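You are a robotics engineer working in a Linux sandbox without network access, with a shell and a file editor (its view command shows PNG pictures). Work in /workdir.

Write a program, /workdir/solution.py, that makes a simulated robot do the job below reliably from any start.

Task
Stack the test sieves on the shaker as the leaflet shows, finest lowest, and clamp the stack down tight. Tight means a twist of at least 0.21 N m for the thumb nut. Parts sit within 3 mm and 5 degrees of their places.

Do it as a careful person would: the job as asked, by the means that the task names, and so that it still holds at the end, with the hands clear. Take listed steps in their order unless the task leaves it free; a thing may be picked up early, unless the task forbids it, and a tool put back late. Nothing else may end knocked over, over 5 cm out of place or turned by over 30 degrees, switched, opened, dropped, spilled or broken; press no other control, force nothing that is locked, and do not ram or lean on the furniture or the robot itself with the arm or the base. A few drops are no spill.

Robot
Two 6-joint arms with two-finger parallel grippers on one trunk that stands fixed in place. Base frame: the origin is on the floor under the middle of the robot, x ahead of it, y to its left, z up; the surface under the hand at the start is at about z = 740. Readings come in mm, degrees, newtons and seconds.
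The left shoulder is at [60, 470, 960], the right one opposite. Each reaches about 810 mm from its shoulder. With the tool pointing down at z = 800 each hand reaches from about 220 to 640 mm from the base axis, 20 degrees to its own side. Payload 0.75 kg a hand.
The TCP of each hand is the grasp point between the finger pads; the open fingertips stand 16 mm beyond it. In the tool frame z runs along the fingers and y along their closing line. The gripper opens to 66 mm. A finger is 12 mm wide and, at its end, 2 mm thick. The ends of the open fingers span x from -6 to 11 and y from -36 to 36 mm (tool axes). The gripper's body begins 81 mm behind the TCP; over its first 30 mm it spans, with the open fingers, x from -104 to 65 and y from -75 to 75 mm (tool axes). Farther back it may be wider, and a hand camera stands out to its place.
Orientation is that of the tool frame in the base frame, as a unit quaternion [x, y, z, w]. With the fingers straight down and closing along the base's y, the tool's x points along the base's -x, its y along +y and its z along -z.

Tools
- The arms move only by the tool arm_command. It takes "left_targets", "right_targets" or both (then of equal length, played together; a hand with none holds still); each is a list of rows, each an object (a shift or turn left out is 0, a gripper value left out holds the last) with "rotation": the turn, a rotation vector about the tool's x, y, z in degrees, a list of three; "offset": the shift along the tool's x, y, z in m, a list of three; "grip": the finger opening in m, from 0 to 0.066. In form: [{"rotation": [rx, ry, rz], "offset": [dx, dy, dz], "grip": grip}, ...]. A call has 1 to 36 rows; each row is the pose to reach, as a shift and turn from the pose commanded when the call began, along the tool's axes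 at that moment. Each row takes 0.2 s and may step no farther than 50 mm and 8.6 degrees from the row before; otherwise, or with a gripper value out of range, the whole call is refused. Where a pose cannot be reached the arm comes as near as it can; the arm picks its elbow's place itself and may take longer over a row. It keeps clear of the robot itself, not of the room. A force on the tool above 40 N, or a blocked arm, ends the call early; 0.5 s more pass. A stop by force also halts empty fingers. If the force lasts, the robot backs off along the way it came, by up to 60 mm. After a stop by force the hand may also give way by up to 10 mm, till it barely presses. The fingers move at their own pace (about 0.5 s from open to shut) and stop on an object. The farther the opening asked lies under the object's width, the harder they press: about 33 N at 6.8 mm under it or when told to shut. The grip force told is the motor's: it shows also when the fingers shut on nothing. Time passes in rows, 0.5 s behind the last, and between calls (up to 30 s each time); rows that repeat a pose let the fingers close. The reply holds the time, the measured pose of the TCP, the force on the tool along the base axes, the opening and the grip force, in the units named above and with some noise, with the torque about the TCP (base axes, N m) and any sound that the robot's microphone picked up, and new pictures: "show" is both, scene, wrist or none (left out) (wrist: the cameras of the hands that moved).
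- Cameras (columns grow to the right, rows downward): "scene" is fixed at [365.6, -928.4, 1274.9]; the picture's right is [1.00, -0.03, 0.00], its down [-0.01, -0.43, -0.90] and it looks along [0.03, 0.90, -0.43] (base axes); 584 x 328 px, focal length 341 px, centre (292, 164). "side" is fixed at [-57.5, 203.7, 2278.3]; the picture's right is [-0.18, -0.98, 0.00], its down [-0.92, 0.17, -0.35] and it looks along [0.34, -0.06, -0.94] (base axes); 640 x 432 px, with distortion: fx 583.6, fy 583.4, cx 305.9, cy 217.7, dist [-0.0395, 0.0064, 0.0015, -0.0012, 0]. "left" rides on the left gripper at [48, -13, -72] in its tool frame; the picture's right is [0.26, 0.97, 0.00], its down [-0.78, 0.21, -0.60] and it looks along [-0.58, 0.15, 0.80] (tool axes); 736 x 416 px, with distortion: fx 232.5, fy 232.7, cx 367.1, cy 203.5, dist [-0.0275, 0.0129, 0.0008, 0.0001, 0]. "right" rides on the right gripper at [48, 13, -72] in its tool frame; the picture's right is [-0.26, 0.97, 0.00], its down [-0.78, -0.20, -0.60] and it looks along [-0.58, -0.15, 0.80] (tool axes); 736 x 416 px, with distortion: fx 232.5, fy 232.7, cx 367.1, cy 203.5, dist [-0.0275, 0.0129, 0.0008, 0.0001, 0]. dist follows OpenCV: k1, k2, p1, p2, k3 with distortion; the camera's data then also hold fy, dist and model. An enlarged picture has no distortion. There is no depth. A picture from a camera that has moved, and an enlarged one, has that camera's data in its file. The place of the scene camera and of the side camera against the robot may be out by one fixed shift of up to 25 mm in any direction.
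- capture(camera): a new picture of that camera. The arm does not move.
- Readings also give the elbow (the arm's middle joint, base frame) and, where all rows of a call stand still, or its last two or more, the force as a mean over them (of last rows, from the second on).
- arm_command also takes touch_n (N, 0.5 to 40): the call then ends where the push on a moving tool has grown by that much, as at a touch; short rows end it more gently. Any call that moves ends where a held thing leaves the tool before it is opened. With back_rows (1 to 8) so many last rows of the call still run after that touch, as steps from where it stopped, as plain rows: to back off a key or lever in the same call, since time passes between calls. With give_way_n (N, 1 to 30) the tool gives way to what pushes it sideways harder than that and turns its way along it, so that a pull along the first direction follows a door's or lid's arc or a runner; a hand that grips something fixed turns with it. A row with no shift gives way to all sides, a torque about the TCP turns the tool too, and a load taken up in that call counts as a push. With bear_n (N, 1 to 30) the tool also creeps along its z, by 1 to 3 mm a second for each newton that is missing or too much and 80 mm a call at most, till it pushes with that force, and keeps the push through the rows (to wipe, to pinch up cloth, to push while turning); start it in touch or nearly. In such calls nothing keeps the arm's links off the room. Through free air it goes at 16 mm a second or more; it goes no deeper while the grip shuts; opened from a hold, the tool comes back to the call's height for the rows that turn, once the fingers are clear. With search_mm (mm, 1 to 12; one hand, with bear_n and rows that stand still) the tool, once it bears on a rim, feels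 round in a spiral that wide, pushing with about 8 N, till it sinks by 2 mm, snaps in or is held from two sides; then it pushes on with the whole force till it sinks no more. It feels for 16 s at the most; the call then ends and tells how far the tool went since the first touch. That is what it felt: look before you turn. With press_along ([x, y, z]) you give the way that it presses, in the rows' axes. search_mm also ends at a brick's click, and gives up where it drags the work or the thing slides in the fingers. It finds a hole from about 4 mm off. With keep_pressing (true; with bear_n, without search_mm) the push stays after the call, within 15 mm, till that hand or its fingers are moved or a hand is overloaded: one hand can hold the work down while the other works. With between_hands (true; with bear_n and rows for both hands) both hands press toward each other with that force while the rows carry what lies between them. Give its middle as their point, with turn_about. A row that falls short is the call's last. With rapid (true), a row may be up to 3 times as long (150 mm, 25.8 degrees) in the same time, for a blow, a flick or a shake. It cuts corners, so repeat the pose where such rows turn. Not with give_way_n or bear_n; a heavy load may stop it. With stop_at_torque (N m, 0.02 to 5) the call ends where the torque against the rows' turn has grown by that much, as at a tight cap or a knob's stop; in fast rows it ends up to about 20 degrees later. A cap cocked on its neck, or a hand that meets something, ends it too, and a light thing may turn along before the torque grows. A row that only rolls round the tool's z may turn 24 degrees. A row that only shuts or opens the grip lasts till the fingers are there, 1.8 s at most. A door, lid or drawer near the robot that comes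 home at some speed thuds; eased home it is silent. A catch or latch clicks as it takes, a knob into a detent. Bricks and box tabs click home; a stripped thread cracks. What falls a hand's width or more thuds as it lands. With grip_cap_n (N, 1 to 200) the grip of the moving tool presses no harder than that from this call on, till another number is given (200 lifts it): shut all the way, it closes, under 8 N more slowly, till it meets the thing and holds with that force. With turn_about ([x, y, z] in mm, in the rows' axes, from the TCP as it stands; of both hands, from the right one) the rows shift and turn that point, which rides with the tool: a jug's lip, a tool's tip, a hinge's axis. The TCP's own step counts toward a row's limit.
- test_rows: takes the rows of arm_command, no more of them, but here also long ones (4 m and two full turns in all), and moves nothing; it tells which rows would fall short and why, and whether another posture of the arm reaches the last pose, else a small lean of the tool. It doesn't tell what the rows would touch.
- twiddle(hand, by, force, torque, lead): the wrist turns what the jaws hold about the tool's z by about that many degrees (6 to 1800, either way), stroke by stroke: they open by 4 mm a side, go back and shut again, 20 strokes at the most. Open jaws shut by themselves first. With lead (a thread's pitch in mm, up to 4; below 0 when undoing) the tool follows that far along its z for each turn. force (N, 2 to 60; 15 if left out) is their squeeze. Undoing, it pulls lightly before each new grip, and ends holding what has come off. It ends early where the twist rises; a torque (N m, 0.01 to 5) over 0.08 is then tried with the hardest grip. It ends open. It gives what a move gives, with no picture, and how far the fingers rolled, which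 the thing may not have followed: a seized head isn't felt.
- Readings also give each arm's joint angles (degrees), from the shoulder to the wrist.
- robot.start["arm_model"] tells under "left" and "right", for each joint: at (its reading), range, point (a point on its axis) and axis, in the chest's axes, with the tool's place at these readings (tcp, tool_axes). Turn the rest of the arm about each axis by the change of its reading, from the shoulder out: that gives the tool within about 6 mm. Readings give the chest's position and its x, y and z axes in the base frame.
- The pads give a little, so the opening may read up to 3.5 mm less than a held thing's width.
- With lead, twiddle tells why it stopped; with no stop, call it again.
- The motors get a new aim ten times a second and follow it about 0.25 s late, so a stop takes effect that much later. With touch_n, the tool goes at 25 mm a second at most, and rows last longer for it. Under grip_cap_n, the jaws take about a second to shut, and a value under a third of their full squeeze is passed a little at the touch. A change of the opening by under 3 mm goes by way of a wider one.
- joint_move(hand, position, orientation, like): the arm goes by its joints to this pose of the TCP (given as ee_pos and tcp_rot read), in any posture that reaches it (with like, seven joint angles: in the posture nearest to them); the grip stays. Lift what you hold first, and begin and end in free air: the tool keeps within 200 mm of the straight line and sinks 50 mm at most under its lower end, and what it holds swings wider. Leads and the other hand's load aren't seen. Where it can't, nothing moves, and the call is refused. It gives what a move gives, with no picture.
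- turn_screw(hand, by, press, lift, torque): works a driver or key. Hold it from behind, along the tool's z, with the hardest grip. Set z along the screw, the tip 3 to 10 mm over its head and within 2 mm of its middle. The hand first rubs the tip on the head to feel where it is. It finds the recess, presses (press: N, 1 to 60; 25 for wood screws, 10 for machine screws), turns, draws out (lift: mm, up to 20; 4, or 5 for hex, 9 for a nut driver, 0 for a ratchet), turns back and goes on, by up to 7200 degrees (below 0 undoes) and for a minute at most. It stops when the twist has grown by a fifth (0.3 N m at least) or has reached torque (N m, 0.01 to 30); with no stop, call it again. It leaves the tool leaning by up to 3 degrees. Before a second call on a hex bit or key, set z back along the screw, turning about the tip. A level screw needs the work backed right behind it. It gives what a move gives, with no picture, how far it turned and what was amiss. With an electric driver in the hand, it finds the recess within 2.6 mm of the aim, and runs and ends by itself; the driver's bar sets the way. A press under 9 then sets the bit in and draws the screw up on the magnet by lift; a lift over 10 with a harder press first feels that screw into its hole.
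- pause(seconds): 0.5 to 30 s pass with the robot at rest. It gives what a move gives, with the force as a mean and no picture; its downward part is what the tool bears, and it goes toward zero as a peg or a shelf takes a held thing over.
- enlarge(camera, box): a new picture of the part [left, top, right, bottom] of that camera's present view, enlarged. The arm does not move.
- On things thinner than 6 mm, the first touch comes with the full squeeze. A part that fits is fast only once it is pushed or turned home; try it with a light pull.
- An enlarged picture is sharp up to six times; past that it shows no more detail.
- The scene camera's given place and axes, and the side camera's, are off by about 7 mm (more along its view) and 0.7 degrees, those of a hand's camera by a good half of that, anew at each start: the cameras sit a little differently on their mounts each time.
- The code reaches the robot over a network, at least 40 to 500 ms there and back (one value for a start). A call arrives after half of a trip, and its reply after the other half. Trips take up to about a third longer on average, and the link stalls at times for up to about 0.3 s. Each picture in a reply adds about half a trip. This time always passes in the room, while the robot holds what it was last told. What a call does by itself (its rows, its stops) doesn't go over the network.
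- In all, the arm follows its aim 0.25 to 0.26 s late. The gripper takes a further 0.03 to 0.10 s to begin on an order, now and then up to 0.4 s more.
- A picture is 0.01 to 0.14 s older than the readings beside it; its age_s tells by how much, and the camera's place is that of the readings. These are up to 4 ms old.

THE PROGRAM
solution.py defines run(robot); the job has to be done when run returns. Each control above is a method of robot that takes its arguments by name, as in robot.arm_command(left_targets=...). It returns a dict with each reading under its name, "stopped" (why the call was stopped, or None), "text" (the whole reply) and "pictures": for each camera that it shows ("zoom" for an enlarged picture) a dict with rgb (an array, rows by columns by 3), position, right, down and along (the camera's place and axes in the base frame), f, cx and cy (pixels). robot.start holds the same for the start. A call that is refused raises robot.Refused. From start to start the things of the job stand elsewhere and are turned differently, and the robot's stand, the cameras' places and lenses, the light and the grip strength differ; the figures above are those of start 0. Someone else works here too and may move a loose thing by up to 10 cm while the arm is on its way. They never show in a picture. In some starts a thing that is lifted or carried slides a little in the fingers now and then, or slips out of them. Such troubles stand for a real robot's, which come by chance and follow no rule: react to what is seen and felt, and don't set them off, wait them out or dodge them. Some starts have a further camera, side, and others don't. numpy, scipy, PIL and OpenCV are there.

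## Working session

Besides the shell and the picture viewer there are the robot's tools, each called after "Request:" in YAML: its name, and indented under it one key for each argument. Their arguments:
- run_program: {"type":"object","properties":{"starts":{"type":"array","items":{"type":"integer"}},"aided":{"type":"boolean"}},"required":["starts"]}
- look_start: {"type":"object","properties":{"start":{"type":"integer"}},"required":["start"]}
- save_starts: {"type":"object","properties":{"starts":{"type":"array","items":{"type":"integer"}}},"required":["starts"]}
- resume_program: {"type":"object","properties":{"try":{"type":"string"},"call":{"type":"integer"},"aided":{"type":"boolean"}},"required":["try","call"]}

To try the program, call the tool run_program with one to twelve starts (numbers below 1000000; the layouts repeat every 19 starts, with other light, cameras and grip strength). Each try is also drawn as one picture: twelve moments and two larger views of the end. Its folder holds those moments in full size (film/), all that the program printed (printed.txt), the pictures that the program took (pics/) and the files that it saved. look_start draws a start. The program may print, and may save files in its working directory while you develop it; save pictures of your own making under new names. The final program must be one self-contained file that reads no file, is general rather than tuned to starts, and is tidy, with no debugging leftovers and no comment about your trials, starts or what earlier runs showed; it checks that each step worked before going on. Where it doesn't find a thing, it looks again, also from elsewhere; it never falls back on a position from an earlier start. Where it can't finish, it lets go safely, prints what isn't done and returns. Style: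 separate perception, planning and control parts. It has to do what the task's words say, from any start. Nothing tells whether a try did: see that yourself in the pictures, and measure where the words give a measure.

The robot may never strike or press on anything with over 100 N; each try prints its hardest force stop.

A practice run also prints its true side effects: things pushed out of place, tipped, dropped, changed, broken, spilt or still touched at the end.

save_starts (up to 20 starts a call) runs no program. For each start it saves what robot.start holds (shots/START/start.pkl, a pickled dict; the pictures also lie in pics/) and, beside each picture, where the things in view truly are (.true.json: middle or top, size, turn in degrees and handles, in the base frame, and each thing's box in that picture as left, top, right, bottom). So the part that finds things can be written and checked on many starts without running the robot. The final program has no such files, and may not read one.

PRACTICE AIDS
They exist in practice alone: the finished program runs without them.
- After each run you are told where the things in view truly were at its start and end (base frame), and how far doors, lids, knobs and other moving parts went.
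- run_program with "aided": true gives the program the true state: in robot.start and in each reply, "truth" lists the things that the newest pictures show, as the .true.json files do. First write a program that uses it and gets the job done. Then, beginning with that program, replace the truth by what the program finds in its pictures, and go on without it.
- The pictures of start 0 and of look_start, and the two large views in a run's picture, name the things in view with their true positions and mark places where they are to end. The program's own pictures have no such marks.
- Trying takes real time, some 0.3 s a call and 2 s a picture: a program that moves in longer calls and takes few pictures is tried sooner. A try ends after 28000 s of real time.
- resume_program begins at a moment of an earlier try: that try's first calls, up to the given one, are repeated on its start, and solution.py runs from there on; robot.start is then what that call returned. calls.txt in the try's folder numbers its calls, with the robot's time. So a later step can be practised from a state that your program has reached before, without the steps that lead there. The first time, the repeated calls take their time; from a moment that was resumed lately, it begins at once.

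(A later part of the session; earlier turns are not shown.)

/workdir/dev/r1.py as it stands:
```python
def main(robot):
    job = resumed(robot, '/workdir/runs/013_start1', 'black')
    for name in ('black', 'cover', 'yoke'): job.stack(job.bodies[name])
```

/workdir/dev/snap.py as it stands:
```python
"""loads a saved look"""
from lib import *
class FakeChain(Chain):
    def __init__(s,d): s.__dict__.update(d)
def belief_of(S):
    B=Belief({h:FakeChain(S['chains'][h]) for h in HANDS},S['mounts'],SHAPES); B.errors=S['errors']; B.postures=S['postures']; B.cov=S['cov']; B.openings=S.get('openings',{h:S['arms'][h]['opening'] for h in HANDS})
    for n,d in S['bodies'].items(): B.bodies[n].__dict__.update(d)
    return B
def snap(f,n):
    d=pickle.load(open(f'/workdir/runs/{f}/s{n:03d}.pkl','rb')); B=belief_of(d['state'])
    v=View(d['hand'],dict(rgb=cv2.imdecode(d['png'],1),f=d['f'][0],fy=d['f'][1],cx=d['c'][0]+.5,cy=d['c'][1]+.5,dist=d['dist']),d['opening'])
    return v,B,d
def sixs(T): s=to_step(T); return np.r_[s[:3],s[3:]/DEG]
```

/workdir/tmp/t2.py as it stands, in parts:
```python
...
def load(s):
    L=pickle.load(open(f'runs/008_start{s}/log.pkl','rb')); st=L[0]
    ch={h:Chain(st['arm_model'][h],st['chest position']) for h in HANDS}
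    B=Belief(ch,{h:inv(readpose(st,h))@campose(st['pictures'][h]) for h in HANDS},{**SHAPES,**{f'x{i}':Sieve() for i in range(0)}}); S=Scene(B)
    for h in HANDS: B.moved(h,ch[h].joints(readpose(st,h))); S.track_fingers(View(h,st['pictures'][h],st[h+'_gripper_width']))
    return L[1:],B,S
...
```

```bash
cd /workdir && sed -n 255,305p src/f_plan.py; cat dev/spy.py; cat dev/t_fetch.py; ls dev tmp | head -120
```

```text
        if not moves:
            raise Trouble(f"no free place for the {body.name}")
        return min(moves, key=lambda pair: pair[0])[1]

    def lane(self, radius, start, end, skip):
        """How far a disc that slides over the table stays from other things."""
        ring = circle(radius, TABLE_Z + 12, 36)[:, :3]
        return self.gap(np.vstack([ring + point * (1, 1, 0) for point in np.linspace(start, end, 8)]), skip)

    def hooking(self, body, hook, skip):
        """The margin, the grip and the place of the roomiest way to set a hook or a lasso in."""
        def setting(grip, angles):
            side, swerve, lean = np.clip(angles, (-720, -hook.swerve, -52), (720, hook.swerve, 52)) * DEG
            point = body.pose[:3, 3] + hook.aside * toward(side) + (0, 0, hook.rise)
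            grip = Grip(grip.hand, hook, grip.twist, lean, side + swerve)
            margin = max(self.margin(grip, shift(*point), skip), -99)
            return min(margin, 3 * self.lane(hook.radius, point, point, skip)) if margin > 0 else margin, grip, point

        seeds = [(grip, np.array([side, grip.spin, grip.lean]) / DEG) for side in self.SPINS
                 for grip in self.grips(hook, np.linspace(-1, 1, 2 + hook.swerve // 25) * hook.swerve * DEG)]
        found = []
        for grip, angles in sorted(seeds, key=lambda seed: -setting(*seed)[0])[:6]:
            simplex = angles - np.r_[np.zeros((1, 3)), np.diag((10, 8, 3) * np.sign(angles + 0.1))]
            found.append(setting(grip, minimize(lambda x: -setting(grip, x)[0], angles, method="Nelder-Mead",
                                                options={"initial_simplex": simplex, "maxfev": 80}).x))
        best = max(found, key=lambda option: option[0])
        if best[0] < 3:
            raise Trouble(f"the {body.name} lies out of reach")
        return best

    def drag(self, nut):
        """How to draw a nut out with the lasso: its grip, where it sets in, its way, and the parts in that way."""
        loose = self.loose()
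        margin, grip, point = self.hooking(nut, Lasso, loose)
        options = []
        for length, angle in itertools.product(range(50, 171, 20), np.linspace(90, 270, 37) * DEG):
            way = length * toward(angle)
            gap = self.lane(Lasso.radius, point, point + way, loose)
            room = min(margin, 3 * gap, *(self.margin(grip, shift(*point + share * way), loose) for share in (0.2, 0.45, 0.7, 1)))
            if room > min(margin - 3, 8):
                others = [part for part in loose if part is not nut and part.name != "pan" and
                          norm(np.linspace(point, point + way, 9) - part.pose[:3, 3], axis=1).min() < Lasso.radius + part.shape.radius + 10]
                end = upright(*(point + way - Lasso.slack * toward(angle))[:2], nut.pose[2, 3])
                score = room + min(gap, 10) / 2 - length / 30 - way[0] / 10 - 2 * len(others) + self.ease(nut, end, 20)
                options.append((score, way, others))
        if not options:
            raise Trouble(f"no free way to draw the {nut.name} out")
        return grip, shift(*point), *max(options, key=lambda option: option[0])[1:]

    def sweep(self, nut):
        """The best way to turn a nut on its stud: grips that follow each other clockwise."""
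# ---- development harness
import pickle, time, traceback, os, sys
np.set_printoptions(precision=2, suppress=True, linewidth=200)
LOG = open('log.txt', 'w'); G = dict(calls=0, view=None, n=0, job=None, t=0.0, truth=None, moves=[])
def log(*a): print('[%d %.0fs]' % (G['calls'], G['t']), *a, file=LOG, flush=True)
def sixs(T): s = to_step(T); return np.r_[s[:3], s[3:] / DEG]
class Spy:
    def __init__(self, robot): self.r = robot; self.start = robot.start; self.Refused = robot.Refused
    def __getattr__(self, name):
        f = getattr(self.r, name)
        def call(**k):
            try: r = f(**k)
            except self.Refused as e: log('REFUSED', name, e); raise
            G['calls'] += 1; G['t'] = r.get('time', G['t']); G['last'] = r
            if r.get('truth'): G['truth'] = r['truth']
            if name not in ('capture', 'enlarge'):
                G['moves'].append((G['calls'], name, k, {a: b for a, b in r.items() if a not in ('pictures', 'truth')}))
                extra = [l for l in r['text'].splitlines() if not l.startswith(('time', 'left_', 'right_', 'chest', 'left joints allow', 'right joints allow'))]
                if r.get('stopped') or extra: log('   REPLY', name, r.get('stopped'), extra)
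            return r
        return call
def state(job):
    B = job.belief
    return dict(errors={h: B.errors[h].copy() for h in HANDS}, postures=dict(B.postures), openings=dict(B.openings), cov=B.cov.copy(), mounts=B.mounts,
                chains={h: dict(B.chains[h].__dict__) for h in HANDS},
                bodies={n: {k: v for k, v in b.__dict__.items() if k != 'shape'} for n, b in B.bodies.items()},
                arms={h: {k: (v.name if k == 'load' and v else v) for k, v in a.__dict__.items() if k not in ('robot', 'belief', 'chain')} for h, a in job.arms.items()},
                job={k: v for k, v in job.__dict__.items() if isinstance(v, (set, dict, list, int, float)) and k not in ('bodies', 'arms')}, calls=G['calls'])
def flush_view():
    v = G['view']
    if v is None: return
    im = np.ascontiguousarray(((v.rgb[:, :, ::-1] / 255.) ** .7 * 255).astype(np.uint8))
    for P, col in v.marks:
        for u in v.project(P):
            if abs(u).max() < 1e4: x, y = int(round(u[0])), int(round(u[1])); cv2.rectangle(im, (x, y), (x + 1, y), col, -1)
    cv2.putText(im, str(v.n), (4, 16), 0, .6, (0, 255, 255), 2)
    cv2.imwrite('o%03d.jpg' % v.n, im); G['view'] = None
def hook(cls, name):
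    def deco(f):
        old = getattr(cls, name); setattr(cls, name, lambda self, *a, **k: f(old, self, *a, **k))
    return deco
@hook(Eyes, 'picture')
def _(old, self, hand, box=None):
    flush_view(); v = old(self, hand, box); G['n'] += 1; v.n = G['n']; v.marks = []; G['view'] = v
    pickle.dump(dict(hand=hand, png=cv2.imencode('.png', v.rgb)[1], f=v.focal, c=v.centre, dist=v.dist, opening=v.opening, state=state(G['job']), truth=G['truth']), open('s%03d.pkl' % v.n, 'wb'))
    log('  look', v.n, hand, None if box is None else np.round(box)); return v
@hook(Scene, 'match')
def _(old, self, view, body, *a, **k):
    m = old(self, view, body, *a, **k); G['m'] = m; return m
@hook(Scene, 'track')
def _(old, self, view, body, *a, **k):
    ok = old(self, view, body, *a, **k); m = G['m']; sh = m.share
    log('    track', body.name if m.shape is body.shape else 'stud', 'OK' if ok else 'FAIL', 'sup %.2f sh %.2f sc %.2f' % (m.support, sh, m.score), sixs(inv(m.expected) @ m.pose))
    if hasattr(view, 'marks') and np.isfinite(m.score): view.marks.append((carry(m.pose, m._visible(m.pose)[:, :3]), (0, 255, 0) if ok else (0, 0, 255)))
    return ok
@hook(Scene, 'adopt')
def _(old, self, view, name, pose, m):
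    old(self, view, name, pose, m); log('    adopt', name, self.bodies[name].pose[:3, 3], 'sc %.2f' % m.score)
    if hasattr(view, 'marks'): view.marks.append((carry(m.pose, m._visible(m.pose)[:, :3]), (255, 255, 0)))
D6 = np.array([1, 1, 1, DEG, DEG, DEG])
@hook(Arm, 'dock')
def _(old, self, goal, spot, angle):
    m0 = self.miss(goal, spot); old(self, goal, spot, angle); log('  dock', m0 / D6, '->', self.miss(goal, spot) / D6)
@hook(Planner, 'move')
def _(old, self, body, *a):
    t = time.process_time(); m = old(self, body, *a); g = m.grip
    log('MOVE', body.name, 'label' if body.label_known else '', g.hand, 'twist %.0f lean %.0f spin %.0f turn %.0f cost %.1f' % (g.twist / DEG, g.lean / DEG, g.spin / DEG, wrap(m.turn) / DEG, m.cost), None if m.spot is None else m.spot[:2, 3], '%.1fs' % (time.process_time() - t)); return m
@hook(Arm, 'sink')
def _(old, self, depth, *a, **k):
    spot = np.array([3, 0, 9.]) if self.load is None else carry(self.load.pose, np.array([0, 0, -self.load.shape.height])); goal = shift(z=-depth) @ self.tool()
    old(self, depth, *a, **k); log('  sink %.1f' % depth, self.miss(goal, spot) / D6, 'F', self.wrench, 'w', self.opening)
@hook(Arm, 'feel_down')
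def _(old, self):
    a = self.tool(); old(self); log('  FEEL', (self.tool() - a)[:3, 3])
@hook(Job, 'lower')
def _(old, self, arm, goal):
    ok = old(self, arm, goal); log(' LOWER', arm.load.name, ok); return ok
@hook(Job, 'release')
def _(old, self, arm, rest, spread):
    body = arm.load; log(' release', body.name, sixs(inv(rest) @ self.belief.place(body))); ok = old(self, arm, rest, spread); log(' rests', ok, sixs(inv(rest) @ body.pose)); return ok
for _n in ('pick', 'insert', 'set_down', 'inspect', 'survey', 'park', 'stack', 'screw', 'tighten', 'watcher', 'move_away', 'hook_out', 'lasso_out'):
    def _h(old, self, *a, _n=_n, **k):
        if _n in ('stack', 'screw', 'hook_out', 'lasso_out'): pickle.dump(state(self), open('mark_%s%d.pkl' % (_n, G['calls']), 'wb'))
        if _n not in ('survey', 'inspect'): log(' ' + _n, *[getattr(x, 'name', getattr(x, 'hand', x if isinstance(x, str) else '')) for x in a])
        r = old(self, *a, **k)
        if _n == 'tighten': log(' TWIST', r)
        return r
    hook(Job, _n)(_h)
@hook(Job, 'persist')
def _(old, self, step, *a, **k):
    def logged(*a):
        try: return step(*a)
        except Exception as e: log('TROUBLE', repr(e)); raise
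    return old(self, logged, *a, **k)
@hook(Job, 'recover')
def _(old, self):
    try: old(self)
    except Exception as e: log('TROUBLE in recover', repr(e)); raise
@hook(Job, 'centre')
def _(old, self, arm):
    off = lambda: (inv(self.shaker.pose) @ self.belief.place(arm.load))[:3, 3]
    a, n = off(), G['calls']; old(self, arm); log(' CENTRE', a, '->', off(), G['calls'] - n)
@hook(Planner, 'hooking')
def _(old, self, body, *a):
    m, g, p = r = old(self, body, *a); log('HOOK', body.name, g.hand, 'margin %.1f lean %.0f spin %.0f' % (m, g.lean / DEG, g.spin / DEG), p - body.pose[:3, 3]); return r
@hook(Planner, 'drag')
def _(old, self, body):
    r = old(self, body); log('DRAG', body.pose[:3, 3], r[2], [o.name for o in r[3]]); return r
@hook(Arm, 'slide')
def _(old, self, way, stride):
    goal = shift(*way) @ self.tool(); old(self, way, stride)
    if norm(way[:2]) > 1: log('  SLIDE', way, self.miss(goal, np.array([3, 0, 9.])) / D6, self.wrench)
@hook(Job, 'gap_under')
def _(old, self, arm, nut):
    g = old(self, arm, nut); log(' GAP %.2f' % g, sixs(inv(self.seat(nut)) @ nut.pose)); return g
@hook(Job, 'swing')
def _(old, self, arm, nut, grips, *a, **k):
    old(self, arm, nut, grips, *a, **k); log('  swing %.0f lean %.0f' % (grips[-1].spin / DEG, grips[-1].lean / DEG), arm.miss(grips[-1].tool(nut.pose), Fingers.pinch[:3, 3]) / D6, arm.wrench, arm.opening)
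@hook(Job, '__init__')
def _(old, self, robot):
    G['job'] = self; old(self, robot)
def restore(job, S):
    B = job.belief; B.errors = S['errors']; B.postures = S['postures']; B.openings = S.get('openings', B.openings); B.cov = S['cov']; B.mounts = S['mounts']
    for n, d in S['bodies'].items(): B.bodies[n].__dict__.update(d)
    for h, d in S['arms'].items():
        job.arms[h].__dict__.update(d); job.arms[h].load = B.bodies[d['load']] if d['load'] else None
    job.__dict__.update(S['job']); G['calls'] = S['calls']
    if job.shaker.pose is not None: job.planner.fence()
def resumed(robot, folder, mark):
    robot.start = pickle.load(open(folder + '/start.pkl', 'rb')); job = Job(robot); restore(job, pickle.load(open('%s/mark_%s.pkl' % (folder, mark), 'rb'))); return job
_run = run; main = _run
def run(robot):
    spy = Spy(robot); t = time.process_time()
    try: main(spy)
    except Exception: log(traceback.format_exc()); print(traceback.format_exc()[-600:])
    finally:
        flush_view(); pickle.dump(G['moves'], open('moves.pkl', 'wb')); pickle.dump(spy.start, open('start.pkl', 'wb')); log('END cpu %.0f' % (time.process_time() - t))
        if G['job']: pickle.dump(state(G['job']), open('mark_end.pkl', 'wb'))
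def main(robot):
    job = Job(robot); job.begin()
    for n, b in job.bodies.items(): log('AT', n, b.pose[:3, 3])
dev:
base.py
build.py
e1.py
e2.py
e3.py
e4.py
ed.py
kin0.py
l1.py
lib.py
n1.py
n2.py
n3.py
n4.py
off.py
ov.py
r1.py
r2.py
r3.py
r4.py
snap.py
spy.py
t_fetch.py
x1.py
x2.py
x3.py
x4.py
x5.py

tmp:
M.pkl
X.pkl
a.png
b.png
c1.py
c2.py
cal0.pkl
cal16.pkl
camerr.py
clut.npy
dims.py
e1.py
e1b.py
e2.py
e3.py
e4.py
e5.py
e6.py
f1.py
f2.py
f3.py
g1.py
g2.py
g3.py
g4.py
g5.py
grid.py
j1.py
j2.py
j3.py
j4.py
j5.py
j6.py
j7.py
j8.py
lay.py
m1.py
m_scene0.png
m_scene1.png
m_scene2.png
m_side0.png
m_side1.png
m_side2.png
mont.py
n3.py
o0
o1
o16
o2
p1.py
p2.py
p3.py
p4.py
p5.py
p6.py
p7.py
p8.py
panlooks.pkl
q.py
q1.py
q2.py
q3.pkl
q3.py
q4.pkl
q4.py
q5.py
q6.py
r1.py
r10.py
r11.py
r12.py
r13.py
r2.py
r3.py
r4.py
r5.py
r6.py
r7.py
r7b.py
r8.py
r9.py
rows19.pkl
rows24.pkl
shakers.pkl
showlog.py
t1.py
t2.py
t3.py
t4.py
```

```bash
cd /workdir && cat src/d_vision.py src/e_scene.py
```

```text
class View:
    """A picture from a hand's camera. Points are given in the camera's frame."""

    def __init__(self, hand, picture, opening):
        self.hand, self.rgb, self.opening = hand, np.asarray(picture["rgb"]), opening
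        self.size = np.array(self.rgb.shape[1::-1])
        self.focal = np.array([picture["f"], picture.get("fy", picture["f"])])
        self.centre = np.array([picture["cx"], picture["cy"]]) - 0.5
        self.dist = picture.get("dist", np.zeros(5))
        self.tone = 16 * np.sqrt(self.rgb.astype(np.float32) + 8)
        self.fields = {}

    def project(self, points):
        flat = np.clip(points[..., :2] / np.maximum(points[..., 2:], 1e-3), -3, 3)
        x, y = flat[..., 0], flat[..., 1]
        k1, k2, p1, p2, k3 = self.dist
        r = x * x + y * y
        scale = 1 + r * (k1 + r * (k2 + r * k3))
        return self.centre + self.focal * np.stack([x * scale + 2 * p1 * x * y + p2 * (r + 2 * x * x),
                                                    y * scale + 2 * p2 * x * y + p1 * (r + 2 * y * y)], -1)

    def contains(self, points, border=4):
        pixels = self.project(points)
        return ((pixels > border) & (pixels < self.size - 1 - border)).all(-1) & (points[..., 2] > 10)

    def field(self, blur):
        if blur not in self.fields:
            self.fields[blur] = cv2.GaussianBlur(edge_field(self.tone), (0, 0), blur)
        return self.fields[blur]

    def nearest_edges(self, pixels, normals, spread):
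        """For each pixel, the offset along its normal to the likeliest edge, and that edge's weight."""
        width = int(2.5 * spread) + 1
        across = pixels[:, None] + np.arange(-width - 4, width + 5)[:, None] * normals[:, None]
        along = (normals[:, ::-1] * (1, -1))[:, None]
        profile = sum(sample(self.tone, across + k * along) for k in range(-2, 3)) / 5
        slope = norm(gaussian_filter1d(profile, 0.9, axis=1, order=1), axis=-1)[:, 3:-3]
        before, here, after = slope[:, :-2], slope[:, 1:-1], slope[:, 2:]
        peak = (here >= before) & (here > after) & (here > 1.2)
        offset = np.arange(-width, width + 1) + peak * (before - after) / (2 * np.minimum(before - 2 * here + after, -1e-6))
        weight = peak * here / (here + 4) * np.exp(-0.5 * (offset / spread) ** 2)
        best = np.arange(len(pixels)), weight.argmax(1)
        return offset[best], weight[best]


def sample(image, pixels):
    return cv2.remap(image, pixels.astype(np.float32), None, cv2.INTER_LINEAR, borderMode=cv2.BORDER_REPLICATE)


def edge_field(tone):
    """Edge strength, from 0 to 1, as a vector at twice the angle of the edge's normal."""
    smooth = cv2.GaussianBlur(tone, (0, 0), 0.8)
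    gx, gy = cv2.Sobel(smooth, -1, 1, 0) / 8, cv2.Sobel(smooth, -1, 0, 1) / 8
    field = np.dstack([(gx * gx - gy * gy).sum(2), (2 * gx * gy).sum(2)])
    slope = np.sqrt(norm(field, axis=2, keepdims=True))
    return field / (slope * (slope + 5) + 1e-6)


def doubled(normals):
    return np.c_[normals[:, 0] ** 2 - normals[:, 1] ** 2, 2 * normals[:, 0] * normals[:, 1]]


class Match:
    """A shape laid over a picture, and moved until its edges lie on the picture's."""
    DRAWS = np.random.default_rng(0).standard_normal((4000, 6))

    def __init__(self, view, shape, expected, cov, screens):
        self.view, self.shape, self.screens = view, shape, screens
        self.expected, self.cov = expected, cov + np.diag([1e-4] * 3 + [1e-8] * 3)
        self.pose, self.score, self.support, self.share = expected, -np.inf, 0.0, 0.0
        self.information, self.pull = np.zeros((6, 6)), np.zeros(6)
        edges = self._visible(expected)
        if len(edges) < 12:
            return
        best = self._search(expected, edges, None)
        for _ in range(3):
            if best[2] > 0.97:
                break
            again = self._search(best[0], edges, 5.0)
            if again[1] < best[1] + 0.01:
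                break
            best = again
        self.pose = best[0]
        edges = self._visible(self.pose)
        if len(edges) >= 12:
            self.middle = edges[:, :3].mean(0)
            self.pose, self.score, self.support, self.information, self.pull = self._refine(self.pose, edges, (1.5, 1.2, 1.2))

    def _visible(self, pose):
        edges = self.shape.edges(inv(pose)[:3, 3])
        points = carry(pose, edges[:, :3])
        shown = self.view.contains(points)
        shown[shown] = unscreened(points[shown], self.screens)
        self.share = shown.sum() / max(len(shown), 1)
        return edges[shown]

    def _linearise(self, pose, edges):
        """Pixels, edge normals, and the pixels' motion with the pose."""
        points = carry(pose, edges[:, :3])
        pixels = self.view.project(points)
        by_shift = np.stack([self.view.project(points + 0.01 * axis) - pixels for axis in pose[:3, :3].T], -1) / 0.01
        motion = np.concatenate([by_shift, np.cross(edges[:, None, :3], by_shift)], -1)
        if not self.shape.period:
            motion[..., 5] = 0
        normals = (by_shift @ edges[:, 3:, None])[:, ::-1, 0] * (1, -1)
        return pixels, normals / (norm(normals, axis=1, keepdims=True) + 1e-9), motion

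    def _search(self, pose, edges, within):
        """Draws poses round this one, at most some pixels away, and refines those that best fit the blurred edges."""
        pixels, normals, motion = self._linearise(pose, edges[::1 + len(edges) // 110])
        metric = np.einsum("nij,nik->jk", motion, motion) / len(pixels)
        cov = inv(inv(self.cov) + metric / within ** 2 * 2) if within else self.cov
        spread = math.sqrt(np.trace(metric @ cov) / 2)
        draws = self.DRAWS[:int(min(4000, 300 + 200 * spread))]
        steps = 1.2 * draws @ np.linalg.cholesky(cov).T
        moves = np.einsum("nij,mj->mni", motion, steps)
        blur = float(np.clip(round(spread / 5), 1, 6))
        fits = (sample(self.view.field(blur), pixels + moves) * doubled(normals)).sum(2).mean(1)
        fits *= np.exp(-0.008 * (draws ** 2).sum(1))
        starts = [pose]
        for _ in range(int(min(6, 2 * spread))):
            best = fits.argmax()
            starts.append(pose @ to_pose(steps[best]))
            fits[norm(moves - moves[best], axis=2).mean(1) < 1.5 * blur] = -np.inf
        spreads = np.linspace(1 + 1.3 * blur, 1.2, 4)
        return max((self._refine(start, edges, spreads) for start in starts), key=lambda result: result[1])

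    def _refine(self, pose, edges, spreads):
        prior = inv(self.cov)
        for spread in spreads:
            pixels, normals, motion = self._linearise(pose, edges)
            rows = np.einsum("ni,nij->nj", normals, motion)
            offsets, weights = self.view.nearest_edges(pixels, normals, spread)
            away, step = to_step(inv(self.expected) @ pose), np.zeros(6)
            for _ in range(3):
                trust = weights / (1 + ((offsets - rows @ step) / max(0.6, spread / 2.5)) ** 2)
                information, pull = rows.T @ (rows * trust[:, None]), rows.T @ (trust * offsets)
                step = np.linalg.solve(information + prior, pull - prior @ away)
            pose = pose @ to_pose(step)
        self.surprise = (away + step) @ prior @ (away + step)
        score = weights.mean() - 0.002 * self.surprise
        return pose, score, (weights > 0.2).mean(), information, pull - information @ step


def unscreened(points, screens):
    """Which points no screen hides. A screen: solids, their frame's view of the camera, and a margin."""
    free = np.ones(len(points), bool)
    for solids, camera, margin in screens:
        local = carry(camera, points)
        for solid in solids:
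            free &= ~hidden_by(solid, local, camera[:3, 3], margin)
    return free


RINGS = ("pan", "purple", "blue", "green", "yellow", "orange", "red", "black")
HUES = {"purple": 268, "blue": 214, "green": 135, "yellow": 47, "orange": 24, "red": 2}
STACK = RINGS + ("cover",)
NUTS = ("first nut", "second nut")
SHAPES = {"shaker": Shaker(), "pan": Pan(), **{name: Sieve() for name in RINGS[1:]},
          "cover": Cover(), "yoke": Yoke(), **{name: Nut() for name in NUTS}}


class Scene:
    """Finds the things in pictures and keeps the belief about them up to date."""
    CORNER, CELLS, CELL = np.array([200.0, -680.0]), (330, 760), 2.0
    ON_TABLE = (40, 40, 0.1, 0.1, 0.1, 4)
    STEADY, SLID = (0.5, 0.3, 0.5, 0.7, 1.2, 0.7), (3, 0.6, 3.5, 3, 12, 4)

    def __init__(self, belief):
        self.belief, self.bodies = belief, belief.bodies

    def screens(self, view, body=None):
        camera = self.belief.camera(view.hand)
        found = [(other.shape.solids, inv(self.belief.place(other)) @ camera, -1.0)
                 for other in self.belief.known() if other is not body]
        return found + [(Fingers(opening).solids, inv(self.belief.tool(hand)) @ camera, 1.0)
                        for hand, opening in self.belief.openings.items()]

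    def match(self, view, body, within=None, detail=None):
        """Fits a body, or a detail of it, in a picture; within says how many mm off its line of sight it may lie."""
        pose, motion = self.belief.sight(view.hand, body)
        cov = motion @ self.belief.cov @ motion.T
        if within:
            ray = inv(pose)[:3, 3] / norm(pose[:3, 3])
            across = np.c_[np.eye(3) - np.outer(ray, ray), np.zeros((3, 3))]
            cov = cov - cov @ across.T @ np.linalg.solve(across @ cov @ across.T + within ** 2 * np.eye(3), across @ cov)
        return Match(view, detail or body.shape, pose, cov, [] if body.slot is None else self.screens(view, body))

    def track(self, view, body, support=0.6, share=0.25, detail=None):
        match = self.match(view, body, detail=detail)
        found = match.support >= support and match.share >= share
        if found:
            self.belief.absorb(view.hand, body, match)
            body.quality = max(body.quality, match.score * match.share)
        return found

    def track_load(self, view, body):
        """Tracks a held part, which lies about as before or has slid in the fingers."""
        before, fits = self.belief.cov.copy(), []
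        for spread, handicap in ((self.STEADY, 0), (self.SLID, 0.02)):
            self.belief.cov = before.copy()
            self.belief.loosen(body, spread, Fingers.pinch)
            match = self.match(view, body)
            fits.append((match.score - handicap, self.belief.cov))
        self.belief.cov = max(fits, key=lambda fit: fit[0])[1]
        return self.track(view, body, 0.65, 0.12)

    def track_fingers(self, view):
        fingers = Body("fingers", Fingers(view.opening), None)
        fingers.pose, fingers.holder = np.eye(4), view.hand
        return self.track(view, fingers, 0.8)

    def shown(self, view, body):
        """The share of a body's outline that a picture should show."""
        points = carry(self.belief.sight(view.hand, body)[0], body.shape.stencil[::4, :3])
        return (view.contains(points) & unscreened(points, self.screens(view, body))).mean()

    def candidates(self, view, shape, count):
        """The places on the table where the shape's outline best fits the picture, as seen from above."""
        top = TABLE_Z + shape.height
        cells = np.stack(np.indices(self.CELLS), -1) * self.CELL + self.CORNER
        points = carry(inv(self.belief.camera(view.hand)),
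                       np.dstack([cells, np.full(self.CELLS, top + shape.stencil[0, 2])]))
        valid = cv2.erode(view.contains(points).astype(np.uint8), np.ones((5, 5)))
        field = cv2.GaussianBlur(edge_field(sample(view.tone, view.project(points))) * valid[..., None], (0, 0), 1.0)
        half = int(shape.radius / self.CELL) + 2
        yaws = np.arange(0, shape.period, 4 * DEG) if shape.period else [0.0]
        best, best_yaw = np.zeros(self.CELLS), np.zeros(self.CELLS)
        for yaw in yaws:
            spots = np.rint(carry(turn_z(yaw), shape.stencil[:, :3])[:, :2] / self.CELL).astype(int) + half
            along = carry(turn_z(yaw), shape.stencil[:, 3:])
            kernel = np.zeros((2 * half + 1, 2 * half + 1, 2), np.float32)
            np.add.at(kernel, tuple(spots.T), doubled(along[:, :2] * (1, -1)) / len(spots))
            fit = sum(cv2.filter2D(field[..., i], -1, kernel[..., i], borderType=cv2.BORDER_CONSTANT) for i in (0, 1))
            best_yaw[fit > best] = yaw
            best = np.maximum(best, fit)
        peaks = np.argwhere((best == maximum_filter(best, 15)) & (best > 0.3))
        peaks = sorted(map(tuple, peaks), key=lambda cell: -best[cell])
        poses = [upright(*cells[cell], top, best_yaw[cell]) for cell in peaks]
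        return [pose for pose in poses if not self.taken(pose, shape)][:count]

    def taken(self, pose, shape):
        """Whether a known thing stands where this one would."""
        girth = shape.half_width if isinstance(shape, Yoke) else min(shape.radius, 60)
        points = pose[None, :3, 3] + np.array([[0, 0, 0], [0, 0, -8], [0, 0, -16]])
        return any(distance_to(solid, carry(inv(other.pose), points)).min() < 0.6 * girth
                   for other in self.belief.known() if other.holder is None for solid in other.shape.solids)

    def colours(self, view, match, points):
        """The colours at these points of a matched body, over the colour of the table around it."""
        eye, shape = inv(match.pose)[:3, 3], match.shape
        around = np.vstack([circle(shape.radius + gap, -shape.height, 40) for gap in (14, 24)])[:, :3]
        around = around[~hidden_by(shape.solids[0], around, eye, 3)]
        found = []
        for group in (points, around):
            group = carry(match.pose, group)
            group = group[view.contains(group, 1) & unscreened(group, match.screens)]
            if not len(group):
                return np.zeros((1, 3))
            found.append(sample(view.rgb, view.project(group)[None])[0].astype(float))
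        table = found[1][found[1].sum(1) >= np.median(found[1].sum(1))]
        return found[0] / np.maximum(np.median(table, 0), 1)

    def paint(self, view, match):
        """Hue, saturation and lightness of a matched body."""
        eye, shape = inv(match.pose)[:3, 3], match.shape
        if isinstance(shape, Sieve):
            spots = np.vstack([circle(37.25, 0, 40), facing(circle(shape.radius, -9, 60), eye),
                               seen_into(circle(shape.bore, -8, 60), eye, shape.bore - 0.5)])
        elif isinstance(shape, Yoke):
            spots = outline(65, 6, 0, 5)
        else:
            spots = circle(0.7 * shape.radius, shape.stencil[0, 2], 40)
        colours = self.colours(view, match, spots[:, :3])
        chroma = np.ptp(colours, axis=1) / (colours.max(1) + 0.05)
        vivid = np.median(colours[chroma >= np.median(chroma)], 0)
        hue, saturation, _ = cv2.cvtColor(vivid.astype(np.float32)[None, None], cv2.COLOR_RGB2HSV)[0, 0]
        return hue, saturation, np.percentile(colours.mean(1), 30)

    def trial(self, view, name, pose):
        """Fits the named body at a candidate place, without changing the belief."""
        body = self.bodies[name]
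        kept = body.pose, body.holder, self.belief.cov.copy()
        self.belief.assume(body, pose, self.ON_TABLE)
        match = self.match(view, body, 9 if isinstance(body.shape, (Sieve, Cover, Nut)) else 4)
        body.pose, body.holder, self.belief.cov = kept
        return match

    def adopt(self, view, name, pose, match):
        body = self.bodies[name]
        self.belief.assume(body, pose, self.ON_TABLE)
        self.belief.absorb(view.hand, body, match)
        body.label_known, body.quality = False, match.score * match.share

    def find_shaker(self, view):
        for pose in self.candidates(view, SHAPES["shaker"], 3):
            pose = upright(*pose[:3, 3], wrap(heading(pose), math.pi))
            match = self.trial(view, "shaker", pose)
            if match.support > 0.8 and match.share > 0.3:
                self.adopt(view, "shaker", pose, match)
                return True
        return False

    def ring_name(self, view, match):
        hue, saturation, lightness = self.paint(view, match)
        if saturation > 0.28:
            return min(HUES, key=lambda name: abs(wrap(hue - HUES[name], 360)))
        return "black" if lightness < 0.29 else "pan"

    def clutter(self, view, match):
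        """The share of a body's surroundings that is not plain table."""
        eye, shape = inv(match.pose)[:3, 3], match.shape
        around = np.vstack([circle(shape.radius + gap, -shape.height, 60) for gap in (14, 24)])[:, :3]
        points = carry(match.pose, around[~hidden_by(shape.solids[0], around, eye, 10)])
        points = points[view.contains(points) & unscreened(points, match.screens)]
        return (norm(sample(view.field(1.0), view.project(points)[None]), axis=2) > 0.45).mean() if len(points) else 1.0

    def identify(self, view, kind, pose):
        """The name, pose and match of what lies at a candidate place, if it is one of the parts."""
        poses = {name: upright(*pose[:2, 3], TABLE_Z + SHAPES[name].height, heading(pose)) for name in SHAPES}
        match = self.trial(view, kind, poses[kind])
        if match.share < 0.6 or kind != "yoke" and self.clutter(view, match) > 0.3:
            return None
        if self.taken(self.belief.camera(view.hand) @ match.pose, match.shape):
            return None
        name = kind
        if kind == "black" and match.score > 0.3:
            name = self.ring_name(view, match)
            if name == "pan":
                rivals = {rival: self.trial(view, rival, poses[rival]) for rival in ("pan", "cover")}
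                name = max(rivals, key=lambda rival: rivals[rival].score)
                match = rivals[name]
        elif kind in NUTS:
            hue, saturation, lightness = self.paint(view, match)
            if not (25 < hue < 70 and saturation > 0.15 or lightness > 1.1 and match.score > 0.7):
                return None
            name = next((nut for nut in NUTS if self.bodies[nut].pose is None), None)
        least = 0.48 if name in STACK else 0.6
        return (name, poses[name], match) if name and match.score > least else None

    def sweep(self, view):
        """Checks the parts that a picture should show on the table, and looks in it for the missing ones."""
        shaker = self.bodies["shaker"]
        if shaker.pose is None:
            if not self.find_shaker(view):
                return
        elif self.shown(view, shaker) > 0.3:
            self.track(view, shaker, 0.8, 0.2)
        eye = self.belief.camera(view.hand)[:2, 3]
        for body in sorted(self.belief.known(), key=lambda body: norm(body.pose[:2, 3] - eye)):
            if body is not shaker and not body.placed and not body.holder and self.shown(view, body) > 0.8:
                if not self.track(view, body, 0.65):
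                    body.pose = None
        for kind, names in (("black", STACK), (NUTS[0], NUTS), ("yoke", ("yoke",))):
            if any(self.bodies[name].pose is None or self.bodies[name].quality < 0.5 for name in names):
                for pose in self.candidates(view, SHAPES[kind], len(names) + 3):
                    found = not self.taken(pose, SHAPES[kind]) and self.identify(view, kind, pose)
                    if found and self.outdoes(self.bodies[found[0]], found[2]):
                        self.adopt(view, *found)

    @staticmethod
    def outdoes(body, match):
        return body.pose is None or not body.placed and not body.holder and match.score * match.share > body.quality + 0.05

    def read_label(self, view, body):
        """Turns a sieve's frame so that its x runs through the two labels."""
        pose = self.belief.sight(view.hand, body)[0]
        wall = circle(body.shape.radius, -9, 360)
        sight = inv(pose)[:3, 3] - wall[:, :3]
        points = carry(pose, wall[:, :3])
        seen = (sight[:, :2] * wall[:, :2]).sum(1) > 0.12 * body.shape.radius * norm(sight, axis=1)
        seen &= view.contains(points) & unscreened(points, self.screens(view, body))
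        if seen.sum() < 90:
            return
        rows = np.stack([carry(pose @ shift(z=z), wall[seen, :3]) for z in np.linspace(-3.5, 3.5, 8)])
        colours = np.log(sample(view.rgb, view.project(rows)) + 5.0)
        white = (colours.min(2) - (0.8 * colours.max(2) if body.name in HUES else 0)).max(0)
        angles, yaws = np.arctan2(wall[seen, 1], wall[seen, 0]), np.arange(180) * DEG
        masks = (abs(wrap(angles - yaws[:, None], math.pi)) < body.shape.label).astype(float)
        masks -= masks.mean(1, keepdims=True)
        white -= white.mean()
        fits = masks @ white / (norm(masks, axis=1) * norm(white) + 1e-9)
        if fits.max() > 0.7 and white.std() > 0.1:
            self.belief.respin(body, yaws[fits.argmax()])
            body.label_known = True
```

```bash
cd /workdir && grep -nE "lasso|DRAG|SLIDE|look|sink|TROUBLE" runs/035_start0/log.txt | sed -n 1,60p; cat tmp/r1.py; cat dev/ov.py; cat tmp/p4.py; cat tmp/p3.py
```

```text
4:[5 7s]   look 1 left [160   0 576 235]
11:[7 12s]   look 2 left [160   0 576 235]
17:[9 18s]   look 3 left [160   0 576 235]
20:[11 22s]   look 4 left [160   0 576 235]
25:[14 28s]   look 5 right [160   0 576 235]
29:[16 31s]   look 6 right [160   0 576 235]
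34:[16 31s]  lasso_out first nut
36:[19 39s]   look 7 left [266.  74. 425. 164.]
39:[19 39s] DRAG [627.65  73.37 758.03] [  0. 170.   0.] ['yellow']
42:[21 50s]   look 8 left [ 77.   0. 519. 250.]
45:[24 51s]   look 9 left [ 59.   0. 501. 250.]
47:[25 52s]   sink 15.8 [-0.55  0.22 -0.33  0.06 -0.09 -0.12] F [ 1.4  -0.7   2.6   0.09  0.11  0.01] w 19.8
48:[28 54s]   look 10 left [ 46.   5. 487. 255.]
51:[30 59s]   look 11 left [ 39.   0. 488. 254.]
54:[33 61s]   sink 9.4 [ 0.46  0.01 -2.29  0.08 -0.14  0.06] F [-2.8   1.2  12.1  -0.09  0.04  0.14] w 1.6
56:[36 64s]   look 12 left [ 68.   0. 510. 250.]
61:[38 68s]   look 13 left [258.  98. 574. 277.]
64:[41 69s]   look 14 left [235.  76. 631. 301.]
66:[42 70s]   sink 17.2 [ 1.38 -0.35  1.   -0.13 -0.51 -0.09] F [-3.3   1.    3.6   0.05  0.15  0.02] w 19.9
67:[45 72s]   look 15 left [231.  69. 672. 319.]
69:[47 82s]   look 16 left [230.  67. 672. 317.]
73:[50 84s]   look 17 left [230.  67. 672. 317.]
76:[51 85s]   sink 15.1 [-0.49 -0.43 -3.19  0.11 -0.19 -0.05] F [-11.7    5.2    6.4    0.01   0.16  -0.05] w 2.3
77:[52 90s]   SLIDE [  0. 170.   0.] [-0.64 -0.55 -0.15 -0.14  0.1  -0.17] [12.8  -1.8  -5.5   0.08 -0.04  0.08]
78:[53 91s]   SLIDE [-0. -8. -0.] [-0.25  1.04  2.63  0.22  0.01  0.21] [-11.3    2.1    2.7    0.02  -0.03  -0.06]
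80:[56 95s]   look 18 left [231.  67. 672. 317.]
83:[59 98s]   sink 11.1 [ 0.63 -0.49 -3.13  0.09 -0.03 -0.02] F [-2.8   0.2   7.9  -0.01  0.24 -0.08] w 1.7
85:[62 100s]   look 19 left [249.  93. 610. 297.]
88:[64 108s]   look 20 left [160   0 576 235]
93:[66 110s]   look 21 left [160   0 576 235]
98:[68 114s]   look 22 left [160   0 576 235]
101:[70 116s]   look 23 left [160   0 576 235]
106:[73 121s]   look 24 right [160   0 576 235]
110:[75 123s]   look 25 right [160   0 576 235]
115:[75 123s]  lasso_out first nut
117:[78 130s]   look 26 left [266.  74. 425. 163.]
120:[78 130s] DRAG [627.55  73.32 758.  ] [  0. 170.   0.] []
123:[80 140s]   look 27 left [253. 101. 571. 280.]
126:[83 142s]   look 28 left [230.  80. 627. 304.]
128:[84 142s]   sink 16.7 [ 0.53  0.63  0.81  0.03 -0.21  0.29] F [0.7  0.   2.9  0.05 0.06 0.04] w 20.5
129:[87 145s]   look 29 left [230.  63. 671. 313.]
131:[90 160s]   look 30 left [231.  68. 673. 317.]
135:[93 162s]   look 31 left [230.  66. 672. 315.]
139:[96 165s]   sink 16.9 [ 0.25  0.36 -2.81  0.17  0.    0.02] F [-3.9   2.4   6.5   0.02  0.21 -0.07] w 0.7
140:[97 170s]   SLIDE [  0. 170.   0.] [-0.43 -0.42  1.62  0.09 -0.06 -0.15] [10.5  -2.7  -6.8   0.08 -0.02  0.04]
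141:[98 171s]   SLIDE [-0. -8. -0.] [ 0.61  1.27  1.07 -0.2  -0.01  0.19] [-9.9   2.9   2.8  -0.02  0.07 -0.12]
143:[101 175s]   look 32 left [230.  66. 671. 315.]
146:[104 178s]   sink 9.6 [-0.03  0.5  -2.69  0.59 -0.03 -0.25] F [ 0.1   0.4   4.5   0.01  0.24 -0.09] w 0.9
148:[107 180s]   look 33 left [250.  92. 606. 293.]
151:[110 188s]   look 34 left [160   0 576 235]
156:[112 190s]   look 35 left [160   0 576 235]
161:[114 194s]   look 36 left [160   0 576 235]
164:[116 196s]   look 37 left [160   0 576 235]
169:[119 200s]   look 38 right [160   0 576 235]
173:[121 202s]   look 39 right [160   0 576 235]
178:[121 202s]  lasso_out first nut
180:[124 210s]   look 40 left [267.  74. 425. 164.]
183:[124 210s] DRAG [627.68  73.22 758.  ] [  0. 170.   0.] []
186:[126 220s]   look 41 left [254. 100. 574. 281.]
189:[129 222s]   look 42 left [238.  84. 628. 304.]
import sys; sys.path.insert(0,'/workdir/dev')
from snap import *
f=sys.argv[1]; ims=[]
for n in map(int,sys.argv[2:]):
    v,B,d=snap(f,n); a=((v.rgb[:,:,::-1]/255.)**.7*255).astype(np.uint8); b=cv2.imread(f'/workdir/runs/{f}/o{n:03d}.jpg')
    ims.append(np.hstack([a,b]))
cv2.imwrite('/workdir/tmp/a.png',np.vstack(ims))
"""ov.py folder n n n: sheet of overlays -> tmp/a.png"""
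import sys,cv2,numpy as np
f=sys.argv[1]; L=[cv2.imread(f'/workdir/runs/{f}/o{int(n):03d}.jpg') for n in sys.argv[2:]]
L=[cv2.resize(i,(736,416)) for i in L]
if len(L)%2 and len(L)>1: L.append(L[0]*0)
cv2.imwrite('/workdir/tmp/a.png',np.vstack([np.hstack(L[i:i+2]) for i in range(0,len(L),2)]))
import sys,time; sys.path.insert(0,'/workdir/tmp')
from p3 import *
from scipy.optimize import minimize
rng=np.random.default_rng(0)
def parts(opening):
    P={'rail':box_points((-30, -75, -105), (30, 75, -81), 9),'bracket':box_points((-104, -22, -150), (-30, 22, -108), 9),'cam':box_points((40, -25, -92), (66, 25, -68), 9),'body':box_points((-38, -45, -215), (38, 45, -105), 16)}
    F=[]
    for rise, side in itertools.product(np.arange(12, 95, 6.0), (-1, 1)):
        y = sorted(side * (opening / 2 + np.array([0, Fingers.thickness + 0.47 * rise])))
        F.append(box_points((max(-30, Fingers.far - 0.38 * rise), y[0], Fingers.tip - rise),(min(30, Fingers.near + 0.33 * rise), y[1], Fingers.tip - rise), 9))
    P['fing']=np.vstack(F); return P
def gaps(B,hand,T,P):
    ch=B.chains[hand]; q=ch.joints(T); fr=ch.frames(q); sh=B.bodies['shaker']
    d=norm(T[:3,3]-ch.hand*T[:3,2]-ch.shoulder)-ch.upper-ch.fore
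    out={'limit':min((81-q[1]/DEG)*3,-d)}
    fore=np.linspace(fr[2,:3,3],fr[3,:3,3],24); side=33*fr[2,:3,1]
    pts={k:carry(T,v) for k,v in P.items()}; pts['fore']=np.vstack([fore+k*side-(0,0,z) for k in (-1,-.5,0,.5,1) for z in (0,30)])
    for k,v in pts.items():
        L=carry(inv(sh.pose),v); out[k]=min(min(distance_to(s,L).min() for s in sh.shape.solids),v[:,2].min()-740)
    return out,q
if __name__=='__main__':
  for s,n in ((0,NUTS[0]),(6,NUTS[0]),(11,NUTS[0]),(12,NUTS[0]),(17,NUTS[1]),(14,'black'),(17,'black')):
    B=truth_belief(s); b=B.bodies[n]; nut=n in NUTS; P=parts(42 if nut else 4)
    for hand in HANDS:
      for maxside in (0,25,90):
        def T_of(x):
            side=np.clip(x[2],-maxside,maxside)*DEG
            R=turn_z(x[0]*DEG)@to_pose([0,0,0,side,0,0])@tool_down(0,x[1]*DEG)
            p=b.pose[:3,3]+(0,0,-5)
            if not nut:
                a=x[0]*DEG+np.pi/2*np.sign(x[3]) if maxside<90 else x[3]*DEG
                p=p+np.array([np.cos(a),np.sin(a),0])*(37 if maxside<90 else 31)
            return shift(*p)@R@shift(-Fingers.middle,0,5-Fingers.tip)
        f=lambda x:-min(gaps(B,hand,T_of(x),P)[0].values())
        if norm(b.pose[:2,3]-B.chains[hand].shoulder[:2])>790: continue
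        X=np.c_[rng.uniform(-180,180,500),rng.uniform(-55,55,500),rng.uniform(-55,55,500),rng.uniform(-180,180,500)]
        X=X[np.argsort([f(x) for x in X])[:6]]
        r=min((minimize(f,x,method='Nelder-Mead',options=dict(maxfev=200,initial_simplex=x+np.r_[np.zeros((1,4)),8*np.eye(4)])) for x in X),key=lambda r:r.fun)
        g,q=gaps(B,hand,T_of(r.x),P); r.x[2]=np.clip(r.x[2],-maxside,maxside)
        print(s,n[-5:],hand,maxside,'best %.1f'%-r.fun,r.x.round(),{k:round(v) for k,v in g.items() if v<-r.fun+3},(q/DEG).round())
import sys,time; sys.path.insert(0,'/workdir/dev')
from snap import *
names=list(STACK)+['yoke']+list(NUTS)
def truth_belief(s):
    S=pickle.load(open('/workdir/runs/013_start1/mark_pan.pkl','rb')); B=belief_of(S)
    for h in HANDS: B.errors[h]*=0
    T=json.load(open(f'/workdir/tmp/truth{s}.json')); sh=pickle.load(open('/workdir/tmp/shakers.pkl','rb'))[s]
    B.bodies['shaker'].pose=upright(round((sh[0]-40)/50)*50+40,round((sh[1]-40)/50)*50+40,785.5)
    for n,t in zip(names,T):
        B.bodies[n].pose=upright(*t['centre'][:2],740+SHAPES[n].height,(t['yaw']+(90 if n in RINGS else 0))*DEG); B.bodies[n].label_known=n in RINGS[1:]
    return B
if __name__=='__main__':
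  for s in range(19):
    B=truth_belief(s); P=Planner(B); P.fence()
    for n in names:
        b=B.bodies[n]; d=min(norm(b.pose[:2,3]-c.shoulder[:2]) for c in B.chains.values())
        if d>640:
            R=P.ranked(b,P.grips(b.shape,P.spins_on(b,b.pose)),b.pose)
            print(s,n,b.pose[:2,3],round(d),len(R),[(round(c,1),g.hand,round(g.lean/DEG),round(g.spin/DEG)) for c,g in R[:2]])
        if n in RINGS: b.pose=b.pose@shift(z=-500)
```

```bash
cd /workdir && cat tmp/r9.py; cat dev/lib.py dev/snap.py; python - <<'E'
import json
t=json.load(open('tmp/truth0.json'))
print(json.dumps(t)[:3000])
E
```

```text
import sys,time; sys.path.insert(0,'/workdir/tmp')
from p3 import *
for s in map(int,sys.argv[1:]) if len(sys.argv)>1 else range(19):
    B=truth_belief(s); P=Planner(B); P.fence(); t=time.time()
    for n in STACK+NUTS:
        b=B.bodies[n]; e=P.ease(b,b.pose,20)
        if e<20: print(s,n,b.pose[:2,3],'ease %.1f'%e,flush=True)
        if e>=P.ROOMY: continue
        m=P.removal(b)
        if m: print('   removal',m.grip.hand,round(m.grip.lean/DEG),round(m.grip.spin/DEG),'cost %.1f'%m.cost,m.spot[:2,3]); b.pose=m.spot; continue
        t1=time.time(); hook=Lasso if n in NUTS else Hook; way=oth=None
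        if hook is Hook: _,g,p=P.hooking(b,Hook,(b,)); st=shift(*p)
        else: g,st,way,oth=P.drag(b); oth=[o.name for o in oth]
        q=B.posture_for(g.hand,g.tool(st))
        print('   hook',g.hand,'tw %.0f lean %.0f spin %.0f'%(g.twist/DEG,g.lean/DEG,g.spin/DEG),st[:3,3]-b.pose[:3,3],way,oth,'gap %.1f room %.1f'%(P.clearance(g.hand,q,hook.opening,skip=(b,B.bodies['pan'])),B.chains[g.hand].room(q)/DEG),'%.1fs'%(time.time()-t1),flush=True)
        if hook is Lasso:
            for o in oth: m=P.removal(B.bodies[o]); print('     away',o,m.spot[:2,3],m.cost); B.bodies[o].pose=m.spot
            m=P.move(B.bodies['pan'],st,[(0.,g)]); print('     pan',m.grip.hand,round(m.grip.lean/DEG),round(m.grip.spin/DEG),'cost %.1f'%m.cost,m.spot if m.spot is None else m.spot[:2,3])
            b.pose=shift(*(st[:3,3]-b.pose[:3,3]+way*(1-hook.slack/norm(way)))[:2])@b.pose; print('     ->',b.pose[:2,3],P.ease(b,b.pose,25))
        else: b.pose=shift(0,0,-500)@b.pose
"""loads the source modules into one namespace for offline work"""
import glob,pickle,json,sys
def source(upto='z'):
    return ''.join(open(f).read() for f in sorted(glob.glob('/workdir/src/*.py')) if f.split('/')[-1][0]<=upto)
exec(compile(source(),'src','exec'),globals())
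np.set_printoptions(precision=2,suppress=True,linewidth=200)
def campose(p):
    T=np.eye(4); T[:3,:3]=Rotation.from_matrix(np.c_[p['right'],p['down'],p['along']]).as_matrix(); T[:3,3]=p['position']; return T
def readpose(r,h):
    T=np.eye(4); T[:3,:3]=Rotation.from_quat(r[h+'_tcp_rot']).as_matrix(); T[:3,3]=r[h+'_ee_pos']; return T
def truth(s):
    T={}
    for f in glob.glob(f'/workdir/shots/{s%19}/pics/*.true.json'):
        for t in json.load(open(f))['things']: T[(t['name'],tuple(t['centre']))]=t
    return list(T.values())
def overlay(view,items,sc=1,gamma=.7):
    im=cv2.resize(((view.rgb[:,:,::-1]/255.)**gamma*255).astype(np.uint8),None,fx=sc,fy=sc,interpolation=cv2.INTER_CUBIC)
    for P,col in items:
        for u in (view.project(P)+.5)*sc-.5:
            if abs(u).max()<1e4:
                x,y=int(round(u[0])),int(round(u[1]))
                if sc>1: cv2.circle(im,(x,y),1,col,-1)
                else: cv2.rectangle(im,(x,y),(x+1,y),col,-1)
    return im
def sheet(L,n,name='/workdir/tmp/a.png'):
    h=max(i.shape[0] for i in L); w=max(i.shape[1] for i in L)
    L=[cv2.copyMakeBorder(i,0,h-i.shape[0],0,w-i.shape[1],0) for i in L]
    while len(L)%n: L.append(L[0]*0)
    cv2.imwrite(name,np.vstack([np.hstack(L[i:i+n]) for i in range(0,len(L),n)]))
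"""loads a saved look"""
from lib import *
class FakeChain(Chain):
    def __init__(s,d): s.__dict__.update(d)
def belief_of(S):
    B=Belief({h:FakeChain(S['chains'][h]) for h in HANDS},S['mounts'],SHAPES); B.errors=S['errors']; B.postures=S['postures']; B.cov=S['cov']; B.openings=S.get('openings',{h:S['arms'][h]['opening'] for h in HANDS})
    for n,d in S['bodies'].items(): B.bodies[n].__dict__.update(d)
    return B
def snap(f,n):
    d=pickle.load(open(f'/workdir/runs/{f}/s{n:03d}.pkl','rb')); B=belief_of(d['state'])
    v=View(d['hand'],dict(rgb=cv2.imdecode(d['png'],1),f=d['f'][0],fy=d['f'][1],cx=d['c'][0]+.5,cy=d['c'][1]+.5,dist=d['dist']),d['opening'])
    return v,B,d
def sixs(T): s=to_step(T); return np.r_[s[:3],s[3:]/DEG]
[{"name": "catch pan", "centre": [408.0, 396.0, 752.0], "size": [77.0, 77.0, 24.0], "yaw": 129.0, "tilt": 0, "foot_top_z": [740.0, 764.0], "box": [188, 249, 218, 279]}, {"name": "test sieve", "centre": [492.0, -106.0, 752.0], "size": [77.0, 77.0, 24.0], "yaw": -23.0, "tilt": 0, "foot_top_z": [740.0, 764.0], "box": [366, 190, 394, 218]}, {"name": "test sieve", "centre": [334.0, 263.0, 752.0], "size": [77.0, 77.0, 24.0], "yaw": -137.0, "tilt": 0, "foot_top_z": [740.0, 764.0], "box": [249, 275, 272, 297]}, {"name": "test sieve", "centre": [561.0, -237.0, 752.0], "size": [77.0, 77.0, 24.0], "yaw": 145.0, "tilt": 0, "foot_top_z": [740.0, 764.0], "box": [406, 160, 434, 188]}, {"name": "test sieve", "centre": [585.0, 254.0, 752.0], "size": [77.0, 77.0, 24.0], "yaw": -15.0, "tilt": 0, "foot_top_z": [740.0, 764.0], "box": [233, 181, 261, 208]}, {"name": "test sieve", "centre": [380.0, -232.0, 752.0], "size": [77.0, 77.0, 24.0], "yaw": 4.0, "tilt": 0, "foot_top_z": [740.0, 764.0], "box": [427, 242, 445, 249]}, {"name": "test sieve", "centre": [461.0,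 272.0, 752.0], "size": [77.0, 77.0, 24.0], "yaw": -30.0, "tilt": 0, "foot_top_z": [740.0, 764.0], "box": [232, 223, 261, 252]}, {"name": "test sieve", "centre": [341.0, 77.0, 752.0], "size": [77.0, 77.0, 24.0], "yaw": -62.0, "tilt": 0, "foot_top_z": [740.0, 764.0], "box": [311, 252, 340, 282]}, {"name": "sieve cover", "centre": [550.0, 438.0, 753.0], "size": [77.0, 77.0, 27.0], "yaw": 21.0, "tilt": 0, "foot_top_z": [740.0, 767.0], "box": [169, 205, 197, 231]}, {"name": "clamp yoke", "centre": [444.0, -385.0, 747.0], "size": [190.0, 24.0, 14.0], "yaw": 144.0, "tilt": 0, "foot_top_z": [740.0, 754.0], "box": [473, 174, 496, 217]}, {"name": "thumb nut", "centre": [621.0, 72.0, 749.0], "size": [32.0, 32.0, 18.0], "yaw": -150.0, "tilt": 0, "foot_top_z": [740.0, 758.0], "box": [303, 167, 314, 179]}, {"name": "thumb nut", "centre": [302.0, -266.0, 749.0], "size": [32.0, 32.0, 18.0], "yaw": -118.0, "tilt": 0, "foot_top_z": [740.0, 758.0], "box": [446, 253, 459, 266]}]
```

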